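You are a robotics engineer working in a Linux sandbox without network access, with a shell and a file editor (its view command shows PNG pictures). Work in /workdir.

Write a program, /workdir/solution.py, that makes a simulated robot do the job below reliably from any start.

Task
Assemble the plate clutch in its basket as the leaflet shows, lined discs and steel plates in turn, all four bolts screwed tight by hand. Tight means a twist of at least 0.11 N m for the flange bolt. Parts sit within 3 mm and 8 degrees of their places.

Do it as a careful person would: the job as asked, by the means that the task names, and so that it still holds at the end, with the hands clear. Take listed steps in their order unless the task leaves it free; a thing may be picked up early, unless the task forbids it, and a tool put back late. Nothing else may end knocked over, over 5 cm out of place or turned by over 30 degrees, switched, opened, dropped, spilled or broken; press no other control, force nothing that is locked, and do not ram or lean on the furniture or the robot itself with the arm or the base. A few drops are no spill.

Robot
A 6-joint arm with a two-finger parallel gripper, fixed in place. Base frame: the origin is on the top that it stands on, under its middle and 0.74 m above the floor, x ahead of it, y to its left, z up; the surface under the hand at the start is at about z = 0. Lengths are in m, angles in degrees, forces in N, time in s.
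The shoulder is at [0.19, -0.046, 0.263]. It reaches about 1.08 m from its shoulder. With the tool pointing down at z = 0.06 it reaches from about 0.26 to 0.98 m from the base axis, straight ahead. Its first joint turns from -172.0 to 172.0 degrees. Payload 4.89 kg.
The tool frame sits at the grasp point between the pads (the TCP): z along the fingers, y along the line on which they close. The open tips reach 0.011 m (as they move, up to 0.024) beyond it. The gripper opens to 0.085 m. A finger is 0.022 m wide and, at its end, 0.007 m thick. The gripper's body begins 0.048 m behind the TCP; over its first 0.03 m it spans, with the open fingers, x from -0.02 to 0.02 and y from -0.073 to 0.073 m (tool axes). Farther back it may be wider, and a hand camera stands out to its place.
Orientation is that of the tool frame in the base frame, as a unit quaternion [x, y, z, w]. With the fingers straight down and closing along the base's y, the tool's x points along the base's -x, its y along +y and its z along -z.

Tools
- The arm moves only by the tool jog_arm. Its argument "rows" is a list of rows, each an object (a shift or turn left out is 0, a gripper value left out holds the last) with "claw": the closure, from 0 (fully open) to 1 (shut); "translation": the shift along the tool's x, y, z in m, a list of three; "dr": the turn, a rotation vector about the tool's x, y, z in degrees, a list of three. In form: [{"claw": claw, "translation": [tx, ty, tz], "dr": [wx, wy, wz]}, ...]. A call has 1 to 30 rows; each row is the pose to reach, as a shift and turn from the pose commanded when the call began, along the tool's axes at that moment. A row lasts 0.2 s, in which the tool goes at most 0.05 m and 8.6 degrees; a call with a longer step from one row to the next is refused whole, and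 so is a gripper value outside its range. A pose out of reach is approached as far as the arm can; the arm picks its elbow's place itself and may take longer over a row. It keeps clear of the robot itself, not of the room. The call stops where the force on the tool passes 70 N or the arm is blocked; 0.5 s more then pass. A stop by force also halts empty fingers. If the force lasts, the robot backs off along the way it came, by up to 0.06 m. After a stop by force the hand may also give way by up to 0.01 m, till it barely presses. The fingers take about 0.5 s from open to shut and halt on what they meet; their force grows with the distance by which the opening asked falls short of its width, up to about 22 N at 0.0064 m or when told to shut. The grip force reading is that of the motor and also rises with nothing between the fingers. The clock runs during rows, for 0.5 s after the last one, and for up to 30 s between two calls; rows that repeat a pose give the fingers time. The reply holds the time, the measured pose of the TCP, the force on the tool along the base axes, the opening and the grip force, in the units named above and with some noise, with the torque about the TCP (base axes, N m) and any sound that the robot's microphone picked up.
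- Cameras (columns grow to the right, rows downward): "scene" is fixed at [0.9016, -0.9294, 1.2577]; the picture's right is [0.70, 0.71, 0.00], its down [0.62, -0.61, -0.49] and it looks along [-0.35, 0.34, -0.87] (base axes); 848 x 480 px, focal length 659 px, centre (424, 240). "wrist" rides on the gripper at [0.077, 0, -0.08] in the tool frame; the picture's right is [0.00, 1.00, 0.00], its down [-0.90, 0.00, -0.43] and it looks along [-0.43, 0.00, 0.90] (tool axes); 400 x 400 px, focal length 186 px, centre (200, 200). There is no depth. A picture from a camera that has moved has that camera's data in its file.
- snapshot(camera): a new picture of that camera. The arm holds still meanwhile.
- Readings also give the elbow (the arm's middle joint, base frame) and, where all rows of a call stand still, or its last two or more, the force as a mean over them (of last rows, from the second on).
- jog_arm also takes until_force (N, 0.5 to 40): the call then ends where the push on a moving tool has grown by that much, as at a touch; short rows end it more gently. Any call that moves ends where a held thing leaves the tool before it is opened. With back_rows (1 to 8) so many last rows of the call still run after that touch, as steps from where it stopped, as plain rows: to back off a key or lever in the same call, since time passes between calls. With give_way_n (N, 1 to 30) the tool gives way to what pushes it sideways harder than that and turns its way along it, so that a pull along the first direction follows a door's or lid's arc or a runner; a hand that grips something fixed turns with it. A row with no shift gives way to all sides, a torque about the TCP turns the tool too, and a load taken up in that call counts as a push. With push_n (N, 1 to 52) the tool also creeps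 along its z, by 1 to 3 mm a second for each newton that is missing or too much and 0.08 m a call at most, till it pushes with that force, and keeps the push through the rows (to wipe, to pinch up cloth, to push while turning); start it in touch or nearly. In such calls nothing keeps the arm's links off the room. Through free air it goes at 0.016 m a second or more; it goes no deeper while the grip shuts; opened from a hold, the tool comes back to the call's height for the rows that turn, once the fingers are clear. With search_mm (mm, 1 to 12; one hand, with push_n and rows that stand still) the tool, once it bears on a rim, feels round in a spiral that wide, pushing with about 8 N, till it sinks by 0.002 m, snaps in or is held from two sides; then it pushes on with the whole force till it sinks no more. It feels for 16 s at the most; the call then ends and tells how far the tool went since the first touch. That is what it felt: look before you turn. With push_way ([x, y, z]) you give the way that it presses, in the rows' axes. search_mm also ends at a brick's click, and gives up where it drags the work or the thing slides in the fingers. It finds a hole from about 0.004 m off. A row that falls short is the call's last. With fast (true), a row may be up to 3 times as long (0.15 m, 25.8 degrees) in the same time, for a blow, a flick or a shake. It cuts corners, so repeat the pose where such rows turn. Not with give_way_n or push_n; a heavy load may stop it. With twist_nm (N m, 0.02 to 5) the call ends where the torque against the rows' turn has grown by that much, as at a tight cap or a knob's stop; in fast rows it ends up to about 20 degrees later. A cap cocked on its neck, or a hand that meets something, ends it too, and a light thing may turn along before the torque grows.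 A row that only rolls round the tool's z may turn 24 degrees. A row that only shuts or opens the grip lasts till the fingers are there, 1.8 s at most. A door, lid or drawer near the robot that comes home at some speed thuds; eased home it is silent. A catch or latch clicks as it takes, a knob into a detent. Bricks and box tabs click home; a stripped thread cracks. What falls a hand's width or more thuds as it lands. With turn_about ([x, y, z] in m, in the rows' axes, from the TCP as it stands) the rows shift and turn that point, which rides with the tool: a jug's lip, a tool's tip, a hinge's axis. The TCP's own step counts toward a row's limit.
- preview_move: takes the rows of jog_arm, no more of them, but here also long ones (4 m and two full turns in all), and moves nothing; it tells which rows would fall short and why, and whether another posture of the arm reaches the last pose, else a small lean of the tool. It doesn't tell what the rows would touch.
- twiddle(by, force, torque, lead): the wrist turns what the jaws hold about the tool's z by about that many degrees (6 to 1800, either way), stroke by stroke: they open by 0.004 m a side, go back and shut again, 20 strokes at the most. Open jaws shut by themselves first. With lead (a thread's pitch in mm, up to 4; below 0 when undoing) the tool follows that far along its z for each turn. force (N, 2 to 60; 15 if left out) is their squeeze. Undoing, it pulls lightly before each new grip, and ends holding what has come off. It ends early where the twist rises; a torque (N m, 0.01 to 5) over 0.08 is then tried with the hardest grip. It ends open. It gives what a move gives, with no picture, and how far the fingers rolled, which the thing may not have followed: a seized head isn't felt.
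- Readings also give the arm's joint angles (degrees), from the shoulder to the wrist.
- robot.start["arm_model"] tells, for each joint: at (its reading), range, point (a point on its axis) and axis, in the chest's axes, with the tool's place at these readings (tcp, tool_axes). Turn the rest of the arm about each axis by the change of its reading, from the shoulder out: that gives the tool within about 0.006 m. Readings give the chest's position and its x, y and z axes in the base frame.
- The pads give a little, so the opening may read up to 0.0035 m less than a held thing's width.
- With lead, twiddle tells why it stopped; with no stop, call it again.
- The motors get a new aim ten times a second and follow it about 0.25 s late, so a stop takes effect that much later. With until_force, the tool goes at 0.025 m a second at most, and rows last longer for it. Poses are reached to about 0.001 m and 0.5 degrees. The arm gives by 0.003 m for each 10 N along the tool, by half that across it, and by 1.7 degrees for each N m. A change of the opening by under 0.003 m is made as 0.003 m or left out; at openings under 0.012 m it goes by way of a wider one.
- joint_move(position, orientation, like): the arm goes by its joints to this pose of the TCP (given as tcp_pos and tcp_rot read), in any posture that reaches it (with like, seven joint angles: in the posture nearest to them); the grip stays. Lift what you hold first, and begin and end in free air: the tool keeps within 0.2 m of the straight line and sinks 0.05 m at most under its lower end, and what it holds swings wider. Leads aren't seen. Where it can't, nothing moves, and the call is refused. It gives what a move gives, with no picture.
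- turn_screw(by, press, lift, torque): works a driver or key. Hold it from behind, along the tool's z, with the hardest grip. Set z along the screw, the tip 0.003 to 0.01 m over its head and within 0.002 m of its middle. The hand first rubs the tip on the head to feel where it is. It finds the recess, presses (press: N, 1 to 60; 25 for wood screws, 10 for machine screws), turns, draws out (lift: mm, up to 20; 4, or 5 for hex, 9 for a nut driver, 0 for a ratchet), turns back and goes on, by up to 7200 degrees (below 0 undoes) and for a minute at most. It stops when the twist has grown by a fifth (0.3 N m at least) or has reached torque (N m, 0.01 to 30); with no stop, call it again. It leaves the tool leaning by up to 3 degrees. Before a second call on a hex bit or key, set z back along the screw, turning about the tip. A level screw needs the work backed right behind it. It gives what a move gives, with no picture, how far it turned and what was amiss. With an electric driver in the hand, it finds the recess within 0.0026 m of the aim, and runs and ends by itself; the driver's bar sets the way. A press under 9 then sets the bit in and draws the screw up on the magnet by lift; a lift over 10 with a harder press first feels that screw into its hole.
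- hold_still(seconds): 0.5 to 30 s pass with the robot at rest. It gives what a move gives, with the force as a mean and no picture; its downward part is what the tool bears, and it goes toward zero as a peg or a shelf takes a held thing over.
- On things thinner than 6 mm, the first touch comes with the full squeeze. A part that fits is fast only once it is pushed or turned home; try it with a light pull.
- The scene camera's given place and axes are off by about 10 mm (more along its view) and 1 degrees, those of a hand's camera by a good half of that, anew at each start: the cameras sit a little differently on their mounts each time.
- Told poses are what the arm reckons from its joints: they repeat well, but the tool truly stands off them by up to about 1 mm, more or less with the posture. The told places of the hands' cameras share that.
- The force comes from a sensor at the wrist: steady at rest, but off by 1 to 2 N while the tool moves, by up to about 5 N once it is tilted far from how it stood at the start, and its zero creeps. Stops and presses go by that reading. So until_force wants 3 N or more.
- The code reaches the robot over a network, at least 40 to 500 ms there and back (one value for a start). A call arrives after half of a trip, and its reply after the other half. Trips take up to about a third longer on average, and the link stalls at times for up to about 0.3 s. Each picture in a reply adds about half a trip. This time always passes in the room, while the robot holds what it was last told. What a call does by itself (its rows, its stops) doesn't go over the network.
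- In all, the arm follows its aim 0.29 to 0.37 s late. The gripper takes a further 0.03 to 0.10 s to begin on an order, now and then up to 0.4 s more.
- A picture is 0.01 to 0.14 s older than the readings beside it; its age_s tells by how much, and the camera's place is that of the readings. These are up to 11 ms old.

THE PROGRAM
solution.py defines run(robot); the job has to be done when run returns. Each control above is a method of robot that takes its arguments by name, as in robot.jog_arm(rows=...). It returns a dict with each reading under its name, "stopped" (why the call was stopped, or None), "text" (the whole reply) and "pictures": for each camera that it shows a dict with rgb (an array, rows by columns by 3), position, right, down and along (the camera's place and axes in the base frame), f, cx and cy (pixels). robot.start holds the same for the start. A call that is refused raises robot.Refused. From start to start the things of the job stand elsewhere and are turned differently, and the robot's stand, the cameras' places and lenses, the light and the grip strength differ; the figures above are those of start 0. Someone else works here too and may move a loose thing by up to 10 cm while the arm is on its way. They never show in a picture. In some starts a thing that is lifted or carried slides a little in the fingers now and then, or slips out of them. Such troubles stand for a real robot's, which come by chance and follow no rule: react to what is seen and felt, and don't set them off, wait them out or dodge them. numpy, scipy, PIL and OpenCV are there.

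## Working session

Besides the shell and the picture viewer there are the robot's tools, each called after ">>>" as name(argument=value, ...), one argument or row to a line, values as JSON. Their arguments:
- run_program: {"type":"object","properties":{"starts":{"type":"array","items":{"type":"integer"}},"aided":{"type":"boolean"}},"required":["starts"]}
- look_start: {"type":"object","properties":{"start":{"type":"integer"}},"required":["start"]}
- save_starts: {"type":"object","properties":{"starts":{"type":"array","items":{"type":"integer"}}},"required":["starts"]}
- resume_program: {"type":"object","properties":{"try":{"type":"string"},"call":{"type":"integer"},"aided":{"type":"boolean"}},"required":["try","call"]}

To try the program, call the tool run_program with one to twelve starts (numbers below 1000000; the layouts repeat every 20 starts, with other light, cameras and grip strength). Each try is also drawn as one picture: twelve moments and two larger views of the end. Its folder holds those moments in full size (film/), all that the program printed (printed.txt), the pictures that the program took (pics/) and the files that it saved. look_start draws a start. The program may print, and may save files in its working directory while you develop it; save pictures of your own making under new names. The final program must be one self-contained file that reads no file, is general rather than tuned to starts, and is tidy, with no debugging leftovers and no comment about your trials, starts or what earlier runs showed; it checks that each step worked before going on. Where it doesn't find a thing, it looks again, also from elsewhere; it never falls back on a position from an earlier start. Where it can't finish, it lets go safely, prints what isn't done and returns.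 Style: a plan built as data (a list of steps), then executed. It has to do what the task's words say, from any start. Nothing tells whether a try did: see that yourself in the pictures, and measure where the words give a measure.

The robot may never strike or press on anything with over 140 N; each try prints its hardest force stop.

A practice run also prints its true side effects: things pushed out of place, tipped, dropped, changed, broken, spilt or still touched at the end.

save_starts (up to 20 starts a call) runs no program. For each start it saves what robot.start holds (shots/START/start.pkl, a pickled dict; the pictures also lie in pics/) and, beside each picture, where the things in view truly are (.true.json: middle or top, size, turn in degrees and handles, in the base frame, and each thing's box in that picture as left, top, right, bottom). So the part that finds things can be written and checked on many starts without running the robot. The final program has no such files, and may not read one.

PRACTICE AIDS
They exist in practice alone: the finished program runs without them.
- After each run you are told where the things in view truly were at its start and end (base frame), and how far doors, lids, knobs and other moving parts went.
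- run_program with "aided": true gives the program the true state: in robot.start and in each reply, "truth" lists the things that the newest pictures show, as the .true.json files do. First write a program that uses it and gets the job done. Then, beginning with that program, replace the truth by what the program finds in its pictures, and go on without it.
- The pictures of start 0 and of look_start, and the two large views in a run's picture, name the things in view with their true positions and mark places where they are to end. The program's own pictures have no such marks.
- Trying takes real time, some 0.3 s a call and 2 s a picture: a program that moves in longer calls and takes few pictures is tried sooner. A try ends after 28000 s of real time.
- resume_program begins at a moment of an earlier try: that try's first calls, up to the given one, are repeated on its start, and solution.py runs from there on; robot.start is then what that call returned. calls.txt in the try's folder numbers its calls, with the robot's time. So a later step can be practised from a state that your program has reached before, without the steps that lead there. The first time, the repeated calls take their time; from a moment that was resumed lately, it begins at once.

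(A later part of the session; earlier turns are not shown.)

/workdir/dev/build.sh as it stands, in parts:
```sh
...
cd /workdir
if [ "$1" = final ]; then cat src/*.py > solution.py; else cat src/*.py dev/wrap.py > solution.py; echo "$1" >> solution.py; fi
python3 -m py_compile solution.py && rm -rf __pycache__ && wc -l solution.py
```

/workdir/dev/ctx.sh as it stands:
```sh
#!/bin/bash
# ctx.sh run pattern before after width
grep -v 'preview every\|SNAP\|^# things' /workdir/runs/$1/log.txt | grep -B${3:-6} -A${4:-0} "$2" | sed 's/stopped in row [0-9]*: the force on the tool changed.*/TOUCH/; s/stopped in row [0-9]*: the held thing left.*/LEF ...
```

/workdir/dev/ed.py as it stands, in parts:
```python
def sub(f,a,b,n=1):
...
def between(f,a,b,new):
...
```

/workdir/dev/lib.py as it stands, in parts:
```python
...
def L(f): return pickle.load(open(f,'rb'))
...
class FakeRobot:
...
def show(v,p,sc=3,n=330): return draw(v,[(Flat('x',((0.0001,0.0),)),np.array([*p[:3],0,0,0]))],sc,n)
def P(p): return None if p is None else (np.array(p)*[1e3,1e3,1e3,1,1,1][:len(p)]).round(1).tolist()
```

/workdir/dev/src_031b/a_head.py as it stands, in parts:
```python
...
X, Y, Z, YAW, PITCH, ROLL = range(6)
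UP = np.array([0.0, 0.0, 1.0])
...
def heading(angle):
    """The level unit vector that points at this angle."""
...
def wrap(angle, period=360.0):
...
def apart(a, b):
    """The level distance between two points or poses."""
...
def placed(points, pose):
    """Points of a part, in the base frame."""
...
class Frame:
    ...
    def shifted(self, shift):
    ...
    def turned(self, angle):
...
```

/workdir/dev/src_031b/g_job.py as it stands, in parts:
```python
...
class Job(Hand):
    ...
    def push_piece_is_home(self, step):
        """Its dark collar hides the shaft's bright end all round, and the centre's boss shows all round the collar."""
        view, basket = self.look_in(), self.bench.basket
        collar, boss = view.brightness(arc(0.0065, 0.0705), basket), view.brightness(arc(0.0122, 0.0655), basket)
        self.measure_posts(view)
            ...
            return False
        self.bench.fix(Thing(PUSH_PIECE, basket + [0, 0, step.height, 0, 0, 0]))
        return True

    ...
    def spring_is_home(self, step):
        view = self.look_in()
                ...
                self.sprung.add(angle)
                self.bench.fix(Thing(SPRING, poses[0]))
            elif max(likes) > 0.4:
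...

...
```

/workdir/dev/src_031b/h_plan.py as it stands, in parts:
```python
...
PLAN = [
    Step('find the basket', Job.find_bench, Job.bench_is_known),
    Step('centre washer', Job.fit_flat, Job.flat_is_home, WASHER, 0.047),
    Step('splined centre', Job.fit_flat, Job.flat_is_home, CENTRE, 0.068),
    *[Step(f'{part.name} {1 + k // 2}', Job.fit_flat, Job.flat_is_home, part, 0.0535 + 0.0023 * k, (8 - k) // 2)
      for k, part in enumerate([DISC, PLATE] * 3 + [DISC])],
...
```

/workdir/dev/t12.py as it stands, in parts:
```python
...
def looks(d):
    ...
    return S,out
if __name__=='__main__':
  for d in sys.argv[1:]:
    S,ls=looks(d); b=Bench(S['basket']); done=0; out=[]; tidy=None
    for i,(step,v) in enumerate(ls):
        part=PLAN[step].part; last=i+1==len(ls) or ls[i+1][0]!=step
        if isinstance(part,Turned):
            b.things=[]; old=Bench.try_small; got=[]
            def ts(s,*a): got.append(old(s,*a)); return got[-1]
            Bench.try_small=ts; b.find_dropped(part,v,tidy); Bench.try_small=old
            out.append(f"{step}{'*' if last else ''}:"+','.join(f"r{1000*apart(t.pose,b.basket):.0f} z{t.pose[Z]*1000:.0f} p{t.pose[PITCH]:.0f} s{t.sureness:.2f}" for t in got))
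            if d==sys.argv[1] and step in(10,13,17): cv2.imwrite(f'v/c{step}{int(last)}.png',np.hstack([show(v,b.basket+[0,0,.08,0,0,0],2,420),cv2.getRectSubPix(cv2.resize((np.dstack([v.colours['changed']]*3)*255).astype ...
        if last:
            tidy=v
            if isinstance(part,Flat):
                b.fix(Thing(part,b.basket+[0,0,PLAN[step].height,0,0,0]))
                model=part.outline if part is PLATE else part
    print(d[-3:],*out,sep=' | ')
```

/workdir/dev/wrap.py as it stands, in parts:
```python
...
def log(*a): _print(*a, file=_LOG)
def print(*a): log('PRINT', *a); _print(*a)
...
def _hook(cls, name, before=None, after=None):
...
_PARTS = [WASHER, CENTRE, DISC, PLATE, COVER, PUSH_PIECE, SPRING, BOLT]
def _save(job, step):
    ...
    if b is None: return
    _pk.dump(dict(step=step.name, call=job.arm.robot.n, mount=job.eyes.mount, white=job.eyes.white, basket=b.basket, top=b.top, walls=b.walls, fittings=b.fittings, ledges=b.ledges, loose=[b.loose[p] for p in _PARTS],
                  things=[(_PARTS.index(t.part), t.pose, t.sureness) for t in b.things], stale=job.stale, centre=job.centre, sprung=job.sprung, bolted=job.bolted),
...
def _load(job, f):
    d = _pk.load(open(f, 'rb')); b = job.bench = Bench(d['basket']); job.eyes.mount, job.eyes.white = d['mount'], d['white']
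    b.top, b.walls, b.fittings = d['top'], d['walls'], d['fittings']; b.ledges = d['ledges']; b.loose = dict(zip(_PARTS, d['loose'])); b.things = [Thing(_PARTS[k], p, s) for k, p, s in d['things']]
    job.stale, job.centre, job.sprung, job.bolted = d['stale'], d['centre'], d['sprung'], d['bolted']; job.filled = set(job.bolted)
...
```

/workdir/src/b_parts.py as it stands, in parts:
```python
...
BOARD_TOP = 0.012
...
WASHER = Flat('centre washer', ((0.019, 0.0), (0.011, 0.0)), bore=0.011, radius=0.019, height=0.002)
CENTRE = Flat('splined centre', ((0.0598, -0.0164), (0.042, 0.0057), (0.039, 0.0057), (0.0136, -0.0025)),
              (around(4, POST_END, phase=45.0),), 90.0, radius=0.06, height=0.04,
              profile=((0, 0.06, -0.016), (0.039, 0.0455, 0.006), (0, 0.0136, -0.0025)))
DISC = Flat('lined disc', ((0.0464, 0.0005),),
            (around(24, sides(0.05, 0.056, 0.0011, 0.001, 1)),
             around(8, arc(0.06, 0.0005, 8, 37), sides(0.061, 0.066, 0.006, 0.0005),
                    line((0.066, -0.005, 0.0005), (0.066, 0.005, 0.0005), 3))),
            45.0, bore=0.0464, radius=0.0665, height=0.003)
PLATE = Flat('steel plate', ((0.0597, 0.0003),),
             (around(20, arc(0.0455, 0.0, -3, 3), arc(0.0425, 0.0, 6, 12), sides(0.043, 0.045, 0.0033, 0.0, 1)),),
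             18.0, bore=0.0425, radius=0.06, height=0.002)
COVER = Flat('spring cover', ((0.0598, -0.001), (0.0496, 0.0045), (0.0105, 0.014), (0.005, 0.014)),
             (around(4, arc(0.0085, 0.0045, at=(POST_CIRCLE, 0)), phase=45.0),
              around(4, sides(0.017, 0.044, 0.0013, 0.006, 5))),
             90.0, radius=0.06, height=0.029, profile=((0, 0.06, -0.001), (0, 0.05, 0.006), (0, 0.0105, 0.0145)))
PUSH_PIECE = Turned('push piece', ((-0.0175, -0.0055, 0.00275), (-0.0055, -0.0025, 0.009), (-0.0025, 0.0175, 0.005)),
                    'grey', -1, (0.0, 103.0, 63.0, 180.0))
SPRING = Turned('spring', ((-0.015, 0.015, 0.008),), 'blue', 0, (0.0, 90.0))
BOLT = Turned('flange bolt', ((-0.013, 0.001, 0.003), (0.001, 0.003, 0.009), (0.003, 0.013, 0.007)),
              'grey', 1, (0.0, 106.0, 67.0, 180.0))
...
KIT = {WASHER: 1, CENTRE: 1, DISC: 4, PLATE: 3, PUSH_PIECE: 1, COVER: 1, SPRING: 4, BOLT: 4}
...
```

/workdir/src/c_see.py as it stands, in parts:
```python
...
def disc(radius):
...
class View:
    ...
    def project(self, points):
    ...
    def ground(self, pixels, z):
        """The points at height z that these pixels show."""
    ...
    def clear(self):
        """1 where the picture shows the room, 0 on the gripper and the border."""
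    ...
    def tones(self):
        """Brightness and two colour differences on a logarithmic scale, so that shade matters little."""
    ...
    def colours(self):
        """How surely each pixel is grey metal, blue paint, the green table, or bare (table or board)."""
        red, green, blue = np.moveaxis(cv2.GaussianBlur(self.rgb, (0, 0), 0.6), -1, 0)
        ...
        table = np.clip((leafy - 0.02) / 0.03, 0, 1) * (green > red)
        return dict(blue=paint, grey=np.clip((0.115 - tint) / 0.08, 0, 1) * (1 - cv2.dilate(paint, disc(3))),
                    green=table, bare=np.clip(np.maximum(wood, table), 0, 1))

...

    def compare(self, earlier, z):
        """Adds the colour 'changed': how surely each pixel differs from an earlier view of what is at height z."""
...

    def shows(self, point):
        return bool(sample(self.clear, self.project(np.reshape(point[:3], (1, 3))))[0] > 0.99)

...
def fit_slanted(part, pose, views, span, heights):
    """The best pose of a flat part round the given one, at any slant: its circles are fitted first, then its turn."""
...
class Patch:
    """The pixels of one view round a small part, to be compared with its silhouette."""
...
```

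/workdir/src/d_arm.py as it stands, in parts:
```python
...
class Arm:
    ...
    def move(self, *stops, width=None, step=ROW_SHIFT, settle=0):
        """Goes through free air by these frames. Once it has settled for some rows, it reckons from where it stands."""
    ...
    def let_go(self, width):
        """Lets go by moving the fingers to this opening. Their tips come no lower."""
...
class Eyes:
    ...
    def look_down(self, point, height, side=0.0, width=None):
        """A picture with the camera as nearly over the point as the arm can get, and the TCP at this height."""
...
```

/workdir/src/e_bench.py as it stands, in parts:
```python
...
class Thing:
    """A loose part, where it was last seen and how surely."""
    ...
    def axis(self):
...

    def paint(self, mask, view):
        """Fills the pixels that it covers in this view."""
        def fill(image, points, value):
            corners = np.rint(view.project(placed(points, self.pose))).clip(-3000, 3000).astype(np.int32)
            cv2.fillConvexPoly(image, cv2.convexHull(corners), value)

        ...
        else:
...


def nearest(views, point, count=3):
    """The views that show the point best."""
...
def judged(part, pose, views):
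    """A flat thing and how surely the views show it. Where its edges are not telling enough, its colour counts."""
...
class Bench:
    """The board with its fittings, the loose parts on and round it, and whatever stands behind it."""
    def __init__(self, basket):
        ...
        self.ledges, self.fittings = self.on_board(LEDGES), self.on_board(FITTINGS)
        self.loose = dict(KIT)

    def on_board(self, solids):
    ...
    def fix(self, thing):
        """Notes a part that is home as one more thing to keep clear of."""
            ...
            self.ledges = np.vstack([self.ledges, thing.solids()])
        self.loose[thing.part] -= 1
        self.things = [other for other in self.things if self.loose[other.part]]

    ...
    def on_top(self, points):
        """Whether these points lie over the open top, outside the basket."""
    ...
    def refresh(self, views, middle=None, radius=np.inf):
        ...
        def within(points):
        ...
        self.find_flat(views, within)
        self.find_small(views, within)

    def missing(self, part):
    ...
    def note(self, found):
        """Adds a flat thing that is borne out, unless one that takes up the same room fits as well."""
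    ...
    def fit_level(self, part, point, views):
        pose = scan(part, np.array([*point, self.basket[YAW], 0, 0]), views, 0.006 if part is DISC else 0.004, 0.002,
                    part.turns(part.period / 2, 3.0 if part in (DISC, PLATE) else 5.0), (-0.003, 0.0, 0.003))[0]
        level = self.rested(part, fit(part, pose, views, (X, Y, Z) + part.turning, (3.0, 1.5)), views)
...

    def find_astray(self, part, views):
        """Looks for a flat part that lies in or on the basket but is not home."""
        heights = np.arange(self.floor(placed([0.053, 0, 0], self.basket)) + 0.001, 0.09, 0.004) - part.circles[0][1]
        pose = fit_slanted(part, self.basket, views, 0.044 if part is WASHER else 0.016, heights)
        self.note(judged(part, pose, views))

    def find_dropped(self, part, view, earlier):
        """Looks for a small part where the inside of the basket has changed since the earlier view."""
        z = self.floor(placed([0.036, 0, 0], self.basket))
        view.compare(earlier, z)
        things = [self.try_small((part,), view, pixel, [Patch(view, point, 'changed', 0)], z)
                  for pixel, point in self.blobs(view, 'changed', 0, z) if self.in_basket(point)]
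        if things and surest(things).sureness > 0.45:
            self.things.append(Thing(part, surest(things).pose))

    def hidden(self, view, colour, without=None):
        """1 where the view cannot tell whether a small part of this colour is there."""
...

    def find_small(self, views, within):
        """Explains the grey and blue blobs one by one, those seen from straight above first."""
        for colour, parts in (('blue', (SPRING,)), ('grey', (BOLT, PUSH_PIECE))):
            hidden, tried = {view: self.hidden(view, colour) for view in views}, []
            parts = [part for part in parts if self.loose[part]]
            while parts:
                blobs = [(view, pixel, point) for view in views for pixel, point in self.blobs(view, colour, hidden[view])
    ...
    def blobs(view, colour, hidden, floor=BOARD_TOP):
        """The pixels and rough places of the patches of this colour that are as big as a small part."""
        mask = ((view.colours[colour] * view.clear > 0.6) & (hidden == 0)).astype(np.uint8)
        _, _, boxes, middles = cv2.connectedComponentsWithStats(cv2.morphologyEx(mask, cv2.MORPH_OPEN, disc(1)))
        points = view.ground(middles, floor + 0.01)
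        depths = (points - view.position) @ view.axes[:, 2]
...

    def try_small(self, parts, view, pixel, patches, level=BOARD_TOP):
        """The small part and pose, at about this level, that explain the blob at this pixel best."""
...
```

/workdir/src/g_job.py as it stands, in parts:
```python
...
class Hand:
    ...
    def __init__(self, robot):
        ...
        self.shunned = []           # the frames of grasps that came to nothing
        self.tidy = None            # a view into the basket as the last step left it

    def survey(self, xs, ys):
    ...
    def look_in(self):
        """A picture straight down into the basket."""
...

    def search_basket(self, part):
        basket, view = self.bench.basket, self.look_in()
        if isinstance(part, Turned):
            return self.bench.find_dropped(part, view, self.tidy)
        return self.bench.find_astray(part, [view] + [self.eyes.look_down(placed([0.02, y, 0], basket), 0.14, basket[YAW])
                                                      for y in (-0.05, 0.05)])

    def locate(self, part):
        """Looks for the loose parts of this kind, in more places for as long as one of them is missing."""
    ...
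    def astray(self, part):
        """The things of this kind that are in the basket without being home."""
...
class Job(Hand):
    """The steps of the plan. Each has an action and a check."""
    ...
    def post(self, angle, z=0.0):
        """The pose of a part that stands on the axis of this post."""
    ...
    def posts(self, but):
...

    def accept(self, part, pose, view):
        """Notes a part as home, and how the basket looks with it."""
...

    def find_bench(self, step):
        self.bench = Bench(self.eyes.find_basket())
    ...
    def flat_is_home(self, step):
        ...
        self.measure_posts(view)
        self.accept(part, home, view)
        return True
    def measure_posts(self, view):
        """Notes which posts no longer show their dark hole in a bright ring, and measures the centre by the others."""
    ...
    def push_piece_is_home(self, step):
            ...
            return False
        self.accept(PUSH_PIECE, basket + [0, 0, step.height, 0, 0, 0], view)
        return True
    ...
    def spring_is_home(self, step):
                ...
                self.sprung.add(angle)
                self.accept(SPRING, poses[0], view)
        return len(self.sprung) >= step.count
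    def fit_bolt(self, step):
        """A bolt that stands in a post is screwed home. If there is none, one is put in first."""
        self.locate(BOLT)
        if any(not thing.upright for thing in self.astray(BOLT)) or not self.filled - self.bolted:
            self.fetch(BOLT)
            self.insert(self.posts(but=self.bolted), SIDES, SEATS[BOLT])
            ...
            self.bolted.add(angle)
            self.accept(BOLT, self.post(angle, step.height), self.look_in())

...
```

View /workdir/v/e.png

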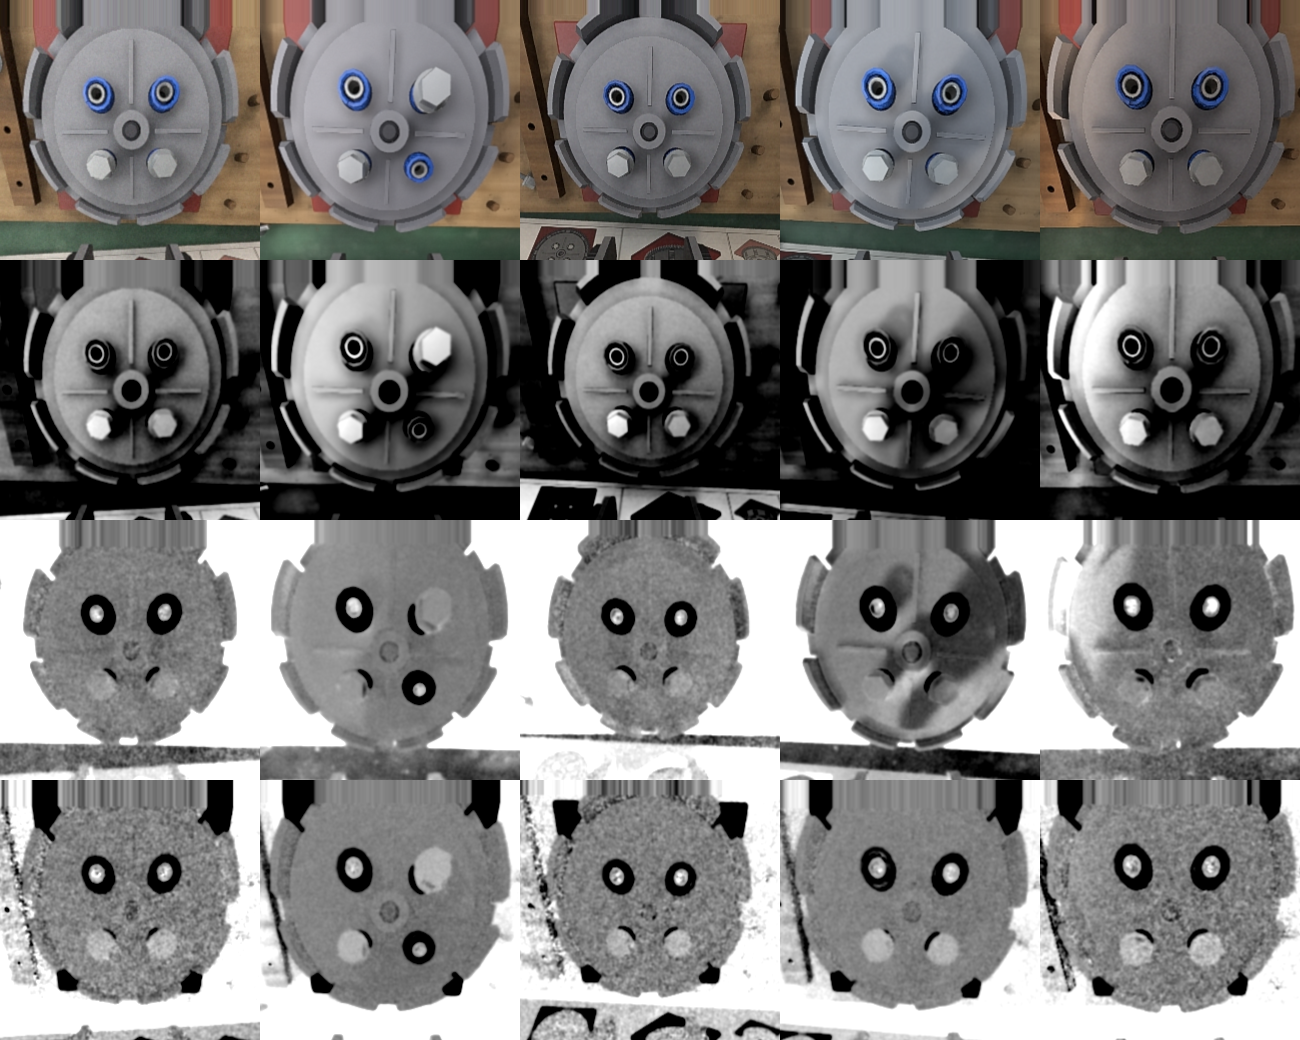

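```bash
cd /workdir; python3 - <<'E'
exec(open('dev/ed.py').read())
between('c_see.py','    def compare(','    def shows(','')
sub('c_see.py','''        """How surely each pixel is grey metal, blue paint, the green table, or bare (table or board)."""''','''        """How surely each pixel is grey metal, zinc (a trace greener than the clutch), blue, green, or bare ground."""''')
sub('c_see.py','''        return dict(blue=paint, grey=np.clip((0.115 - tint) / 0.08, 0, 1) * (1 - cv2.dilate(paint, disc(3))),
                    green=table, bare=np.clip(np.maximum(wood, table), 0, 1))''','''        metal = np.clip((0.115 - tint) / 0.08, 0, 1) * (1 - cv2.dilate(paint, disc(3)))
        zinc = np.clip((cv2.GaussianBlur(self.tones[..., 2], (0, 0), 1.3) - 0.003) / 0.011, 0, 1)
        return dict(grey=metal, zinc=zinc * cv2.erode(metal, disc(1)), blue=paint, green=table,
                    bare=np.clip(np.maximum(wood, table), 0, 1))''')
sub('e_bench.py','''        self.loose = dict(KIT)
''','''        self.loose, self.home = dict(KIT), []
''')
sub('e_bench.py','''        self.loose[thing.part] -= 1
''','''        self.home.append(thing)
        self.loose[thing.part] -= 1
''')
sub('e_bench.py','''    def paint(self, mask, view):
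        """Fills the pixels that it covers in this view."""
        def fill(image, points, value):
            corners = np.rint(view.project(placed(points, self.pose))).clip(-3000, 3000).astype(np.int32)
''','''    def paint(self, mask, view, floor=0.0):
        """Fills the pixels that it covers in this view, as far as it stands over the floor."""
        def fill(image, points, value):
            points = np.maximum(placed(points, self.pose), [-np.inf, -np.inf, floor])
            corners = np.rint(view.project(points)).clip(-3000, 3000).astype(np.int32)
''')
sub('e_bench.py','''        self.find_small(views, within)
''','''        for colour, parts in (('blue', (SPRING,)), ('grey', (BOLT, PUSH_PIECE))):
            self.find_small([part for part in parts if self.loose[part]], colour,
                            {view: self.hidden(view, colour) for view in views}, within, BOARD_TOP)
''')
between('e_bench.py','    def find_astray(','    def hidden(','''    def find_astray(self, part, views):
        """Looks for a part that lies in or on the basket but is not home."""
        floor = self.floor(placed([0.048, 0, 0], self.basket))
        if isinstance(part, Flat):
            heights = np.arange(floor + 0.001, 0.09, 0.004) - part.circles[0][1]
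            pose = fit_slanted(part, self.basket, views, 0.044 if part is WASHER else 0.016, heights)
            self.note(judged(part, pose, views))
        elif part in (SPRING, BOLT):
            hidden = {view: np.zeros(view.clear.shape, np.uint8) for view in views}
            for view, thing in product(views, [thing for thing in self.home if thing.part is part]):
                thing.paint(hidden[view], view, floor)
            self.find_small([part], 'blue' if part is SPRING else 'zinc', hidden, self.in_basket, floor)

''')
between('e_bench.py','    def find_small(','''        """The pixels and rough''','''    def find_small(self, parts, colour, hidden, within, level):
        """Explains the blobs of a colour one by one, those seen from straight above first. `hidden` is by view."""
        views, tried = list(hidden), []
        while parts:
            blobs = [(view, pixel, point) for view in views for pixel, point in self.blobs(view, colour, hidden[view], level)
                     if within(point) and all(apart(point, other) > 0.012 for other in tried)
                     and apart(point, view.position) < 0.8 * view.position[Z]]
            if not blobs:
                break
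            view, pixel, point = min(blobs, key=lambda blob: apart(blob[2], blob[0].position) / blob[0].position[Z])
            tried.append(point)
            patches = [Patch(other, point, colour, hidden[other]) for other in nearest(views, point)]
            thing = self.try_small(parts, view, pixel, patches, level)
            if thing.sureness > 0.5 and (self.on_top(thing.pose) or within(thing.pose)):
                self.things.append(thing)
                for other in views:
                    thing.paint(hidden[other], other)

    @staticmethod
    def blobs(view, colour, hidden, level):
''')
sub('e_bench.py','view.ground(middles, floor + 0.01)','view.ground(middles, level + 0.01)')
sub('e_bench.py','patches, level=BOARD_TOP):','patches, level):')
sub('g_job.py','''        self.tidy = None            # a view into the basket as the last step left it
''','')
between('g_job.py','    def search_basket(','    def locate(','''    def search_basket(self, part):
        basket = self.bench.basket
        views = [self.look_in()] + [self.eyes.look_down(placed([0.02, y, 0], basket), 0.14, basket[YAW])
                                    for y in (-0.05, 0.05)]
        self.bench.find_astray(part, views)

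''')
between('g_job.py','    def accept(','    def find_bench(','')
sub('g_job.py','self.accept(part, home, view)','self.bench.fix(Thing(part, home))')
sub('g_job.py','self.accept(PUSH_PIECE, basket + [0, 0, step.height, 0, 0, 0], view)','self.bench.fix(Thing(PUSH_PIECE, basket + [0, 0, step.height, 0, 0, 0]))')
sub('g_job.py','self.accept(SPRING, poses[0], view)','self.bench.fix(Thing(SPRING, poses[0]))')
sub('g_job.py','self.accept(BOLT, self.post(angle, step.height), self.look_in())','self.bench.fix(Thing(BOLT, self.post(angle, step.height)))')
sub('dev/wrap.py','ledges=b.ledges,','ledges=b.ledges, home=[(_PARTS.index(t.part), t.pose) for t in b.home],')
sub('dev/wrap.py',"b.ledges = d['ledges'];","b.ledges = d['ledges']; b.home = [Thing(_PARTS[k], p) for k, p in d['home']];")
s=open('dev/t12.py').read()
s=s[:s.index("if __name__")]+'''if __name__=='__main__':
  for d in sys.argv[1:]:
    S,ls=looks(d); j=Job(FakeRobot(S['basket'])); b=j.bench=Bench(S['basket']); b.top=L(f'runs/{d}/state02.pkl')['top']; out=[]
    cal=views(d,2,S['call'])[-4:-1]; t=time.time()
    for part in (WASHER,CENTRE): 
        hs=np.arange(0.0465,0.09,0.004)-part.circles[0][1]; out.append('%s %.2f'%(part.name[-6:],judged(part,fit_slanted(part,b.basket,cal,0.044 if part is WASHER else 0.016,hs),cal).sureness))
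    out.append('t%.0f'%(time.time()-t))
    for i,(step,v) in enumerate(ls):
        st=PLAN[step]; part=st.part; last=i+1==len(ls) or ls[i+1][0]!=step; b.things=[]
        if not last or isinstance(part,Turned): b.find_astray(part,[v]); out.append(f"{step}{'*' if last else ''}:"+','.join(f"r{1000*apart(t.pose,b.basket):.0f} z{t.pose[Z]*1000:.0f} p{t.pose[PITCH]:.0f} s{t.sureness:.2f}" for t in b.things))
        b.things=[]
        if part is BOLT:
            j.measure_posts(v)
            if last:
                for a in j.filled-j.bolted: j.bolted.add(a); b.fix(Thing(BOLT,j.post(a,0.088)))
        else:
            j.look_in=lambda:v; r=st.check(j,st)
            if r!=last: out.append(f'CHECK {step} {r}')
        if last and step<19:
            b.things=[]; b.find_astray(PLAN[step+1].part,[v])
            if b.things: out.append(f'FALSE {step+1} '+str([(P(t.pose),round(t.sureness,2)) for t in b.things]))
    print(d[-3:],*out,sep=' | ')
'''
open('dev/t12.py','w').write(s)
E
time python3 dev/t12.py 031_start125 031_start129 031_start131 031_start136 031_start137 031_start124
```

```text
125 | washer 0.28 | centre 0.16 | t14 | 10: | 10*: | 11: | 11: | 11: | 11: | 12*: | 13*: | 14*: | 15*:r24 z94 p0 s0.52 | 16:r30 z92 p180 s0.75 | 16*:r29 z92 p180 s0.61 | 17:r30 z92 p180 s0.74 | 17*:r29 z92 p180 s0.74 | 18:r29 z92 p180 s0.63 | 18*:r26 z92 p180 s0.55 | 19:r29 z92 p180 s0.71 | 19*:r27 z92 p180 s0.62
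129 | washer 0.38 | centre 0.20 | t13 | 10*: | 12*: | 13*: | 14*: | 15*: | 16: | 16: | 16:r29 z92 p180 s0.82 | 16*:r27 z92 p180 s0.72 | 17*:r30 z92 p180 s0.69 | 18:r30 z92 p180 s0.80 | 18*:r28 z92 p180 s0.66 | 19: | 19: | 19:r30 z92 p180 s0.85 | 19*:r28 z92 p180 s0.83
131 | washer 0.32 | centre 0.18 | t13 | 8: | 10*: | 12*: | 13: | 13*: | 14*:r23 z94 p0 s0.54 | 15*: | 16:r31 z92 p180 s0.79 | 16*:r30 z92 p180 s0.81 | 17:r30 z92 p180 s0.82 | 17*:r29 z92 p180 s0.80 | 18:r29 z92 p180 s0.77 | 18*:r27 z92 p180 s0.78 | 19:r28 z92 p180 s0.85 | 19*:r26 z92 p180 s0.80
136 | washer 0.26 | centre 0.16 | t15 | 4:r1 z67 p2 s0.52 | 10*: | 12*: | 13*: | 14*: | 15*: | 16:r30 z92 p180 s0.77 | 16*:r28 z92 p180 s0.84 | 17:r31 z92 p180 s0.85 | 17*:r30 z92 p180 s0.80 | 18:r28 z92 p180 s0.88 | 18*:r25 z92 p180 s0.88 | 19: | 19:r30 z92 p180 s0.86 | 19*:r27 z92 p180 s0.85
137 | washer 0.26 | centre 0.16 | t13 | 1:r1 z20 p3 s0.58 | 8: | 10*: | 12*: | 13*: | 14*: | 15*: | 16:r27 z102 p180 s0.80 | 16*:r28 z92 p180 s0.82 | 17:r32 z92 p180 s0.82 | 17*:r29 z92 p180 s0.83 | 18:r27 z102 p180 s0.78 | 18*:r27 z92 p180 s0.76 | 19:r27 z102 p180 s0.81 | 19*:r28 z92 p180 s0.87
124 | washer 0.27 | centre 0.20 | t13 | 10*: | 12*: | 13*:r23 z94 p0 s0.52 | 14: | 14*: | 15: | 15: | 15: | 15: | 15*: | CHECK 15 False
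real	2m4.886s
user	2m8.960s
sys	0m6.488s
```

```bash
cd /workdir; cat > dev/t14.py <<'E'
from t12 import *
S,ls=looks('031_start124'); ims=[show(v,S['basket']+[0,0,.08,0,0,0],2,460) for s,v in ls if s in(14,15)][:3]
print([[ (t['centre'],t['tilt']) for t in v.picture['truth'] if t['name']=='blue spring'] for s,v in ls if s==15][0])
S,ls=looks('031_start136'); ims+=[show(v,S['basket']+[0,0,.08,0,0,0],2,460) for s,v in ls if s==4][:1]
cv2.imwrite('v/e.png',np.hstack(ims))
E
python3 dev/t14.py; dev/ctx.sh 031_start136 '# coax' 14 12 190
```

```text
[([0.366, -0.396, 0.076], 0), ([0.328, -0.397, 0.076], 0), ([0.328, -0.435, 0.076], 0), ([0.382, -0.372, 0.083], 104)]
88 t140 2 [336.8 -154.5 37.3] s-0 l0 j126 F [0.3, 0.6, -0.2] w66.0 g0
89 t142 4 [336.9 -154.2 33.4] s-0 l0 j126 F [0.4, 0.1, -0.3] w79.2 g0
90 t144 6 [336.5 -154. 163.7] s-0 l0 j126 F [0.1, 0.2, -1.2] w79.2 g0
# insert steel plate [-0.4 0. 8.4 0.1 -0.1 180. ]
92 t146 9 [346.9 -365.6 129.8] s-0 l0 j112 F [0.2, 0.6, -0.9] w79.2 g0
# held [-0.5 -0.2 -0.3 0. 0. -0. ] err [-1. -0.8 0.1] yaw -0.5 tilt 0
94 t148 1 [347.4 -364.7 129.6] s-0 l0 j112 F [0.3, 0.4, -0.6] w79.2 g0
95 t150 8 until=3.0 [347.2 -364.6 94.2] s-0 l0 j112 F [0.5, 0.3, -0.4] w79.2 g0
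96 t152 5 until=3.5 [347.5 -364.6 88.8] s-0 l0 j112 F [0.2, 0.3, -0.8] w79.2 g0
97 t154 4 [347.6 -364.4 94.1] s-0 l0 j112 F [0.1, 0.8, -0.6] w64.4 g0
98 t155 3 [347.2 -364.3 144.9] s-0 l0 j112 F [0.5, 0.6, -1.0] w64.4 g0
# inserted
99 t157 6 [269.3 -363.8 125.3] s-0 l0 j102 F [0.4, 0.3, -0.5] w50.5 g0
# check False [([0.347, -0.365, 0.067], 11)] [array([346.3, -365.6, 73.2, -1.1, -0.1, -3.1])]
# coax
101 t158 1 [269.2 -363.6 164.4] s-0 l0 j102 F [0.4, 0.5, -0.7] w50.5 g0
102 t160 7 [346.3 -365.8 114.3] s-0 l0 j112 F [0.6, 0.4, -0.4] w85.1 g0
103 t166 22 until=3.0 [346.2 -365.5 84.5] s-0 l0 j112 F [0.7, 0.3, 0.8] w85.1 g0 TOUCH
104 t168 10 push_=3 [346.4 -365.8 84.5] s-0 l0 j112 F [0.4, 0.5, 3.1] w85.1 g1
105 t170 3 [346.6 -365.6 143.7] s0 l0 j111 F [0.0, 0.3, -0.6] w85.1 g0
106 t172 6 [269.3 -364. 123.7] s-0 l0 j102 F [0.4, 0.5, 0.2] w50.5 g0
# centre [346. -366.1 68. 0.1 0. 0. ] err [-1. -1.1 0. ] yaw -0.9 tilt 0 set()
# check True [([0.347, -0.365, 0.056], 0)] []
#### STEP lined disc 2 107
# take lined disc [507.4 -576.1 25.5 -0.5 0. 0. ] awk 0.0 side 59 tilt 0 room 6.2
109 t173 1 [269.3 -363.8 165. ] s-0 l0 j102 F [0.3, 0.3, -0.5] w50.5 g0
110 t177 14 [507.9 -576.6 67.9] s59 l0 j58 F [0.5, 0.6, 0.0] w66.3 g0
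```

View /workdir/v/e.png

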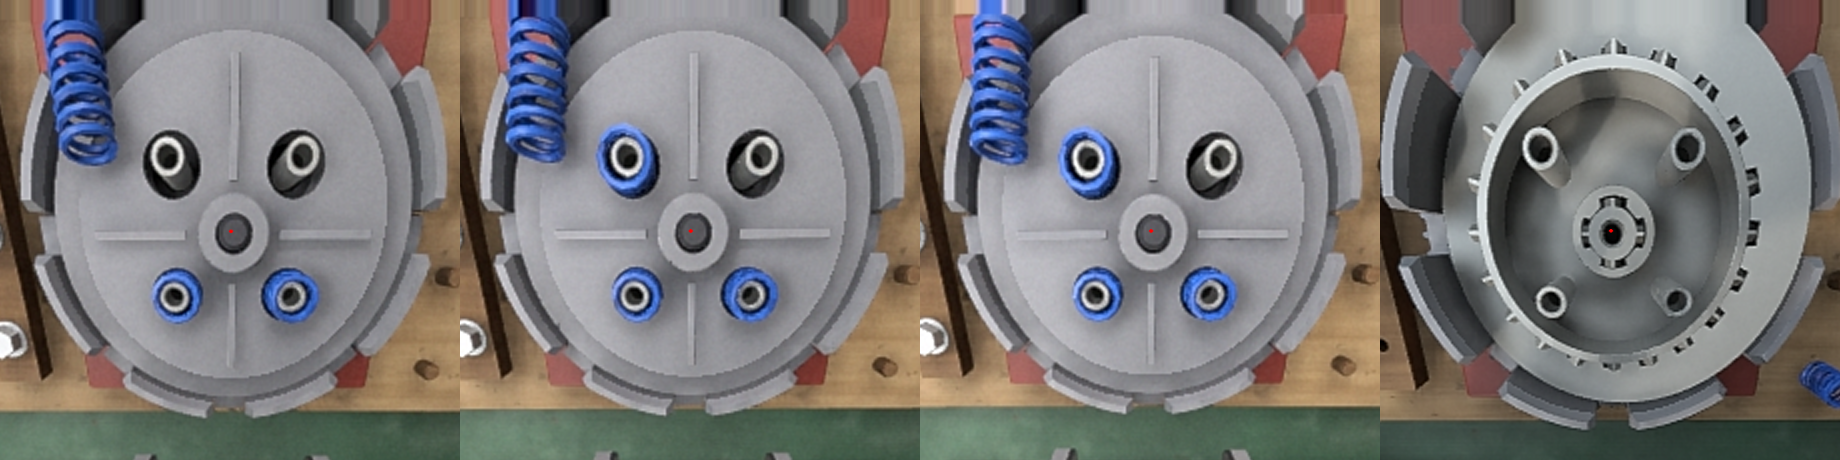

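```bash
cd /workdir; python3 - <<'E'
exec(open('dev/ed.py').read())
sub('e_bench.py','''            self.note(judged(part, pose, views))
''','''            thing = judged(part, pose, views)
            if thing.sureness > (0.2 if part in RINGS else 0.48) and pose[Z] > floor - 0.003:
                self.things.append(thing)
''')
sub('b_parts.py','KIT = {','RINGS = (DISC, PLATE)\nKIT = {')
import re
for f in ('e_bench.py','f_grasp.py','g_job.py'):
    s=open('src/'+f).read().replace('in (DISC, PLATE)','in RINGS'); open('src/'+f,'w').write(s)
sub('g_job.py','placed([0.02, y, 0], basket), 0.14','placed([0.04, y, 0], basket), 0.14')
sub('g_job.py','''        self.locate(BOLT)
        if any(not thing.upright for thing in self.astray(BOLT)) or not self.filled - self.bolted:
''','''        def stands(thing):
            return abs(thing.axis[Z]) > 0.9 and any(apart(thing.pose, post) < 0.006 for post in self.posts(but=()))

        self.locate(BOLT)
        if not self.filled - self.bolted or not all(map(stands, self.astray(BOLT))):
''')
E
cat > dev/inject.py <<'E'

import os as _os, re as _re
_START = int(_re.search(r'start(\d+)', _os.getcwd()).group(1)); _rng = np.random.default_rng(_START)
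if _START % 2: PLAN = [PLAN[k] for k in (0, 1, 2, 3, 4, 11)]; _DROPS = {WASHER: 3, CENTRE: 2, DISC: 1, PLATE: 1, COVER: 2}
else: PLAN = [PLAN[k] for k in (0, 1, 2, 11, 12, 13, 14, 15, 16)]; _DROPS = {SPRING: 3, BOLT: 3}
Job.screw = lambda s, p: log('# would screw')
class _Drop(Slip): pass
def _drop(s):
    if not getattr(s, '_arm_drop', False): return
    s._arm_drop = False; part = s.held.part; _DROPS[part] -= 1; arm = s.arm
    if part in RINGS: arm.move(arm.aim.shifted(-0.033 * UP).turned(7.0))
    else:
        centred = _rng.random() < (0.35 if isinstance(part, Turned) else 0.4 if part is WASHER else 0.6)
        off = 0.001 if centred else _rng.uniform(0.005, 0.04 if part.name != 'splined centre' and part is not COVER else 0.02)
        arm.move(arm.aim.shifted(off * heading(_rng.uniform(0, 360)) + _rng.uniform(0, 0.018) * UP), settle=1)
        log('# DROP', part.name, 'off %.0f' % (off * 1000))
    arm.let_go(s.held.hold.after); raise _Drop('dropped on purpose')
_hook(Hand, 'check_hold', after=lambda s, r: _drop(s))
_hook(Hand, 'insert', lambda s, *a: setattr(s, '_arm_drop', _DROPS.get(s.held.part, 0) > 0 and s.held.frame.tilt < 30 and (s.held.part is not SPRING or len(s.sprung) >= 3 - _DROPS[SPRING])))
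_nos = [0]
def _rec(s, r, t=None):
    if isinstance(t, _Drop): s.stale = False
    _nos[0] = _nos[0] + 1 if str(t).startswith('no ') else 0
    if _nos[0] > 1: _nos[0] = 0; raise RuntimeError('giving up')
_hook(Hand, 'recover', after=_rec)
ATTEMPTS = 8
E
dev/build.sh "$(cat dev/inject.py)"; python3 dev/t7.py 031_start127 031_start124 | cut -c1-400
```

```text
1988 solution.py
127 | 19 | [] | piece s0 l0 r10 -> p135 z72 s0 l0/-0 r3.0
124 | 19 | [] | piece s0 l0 r4 -> p135 z72 s0 l0/-0 r3.0
```

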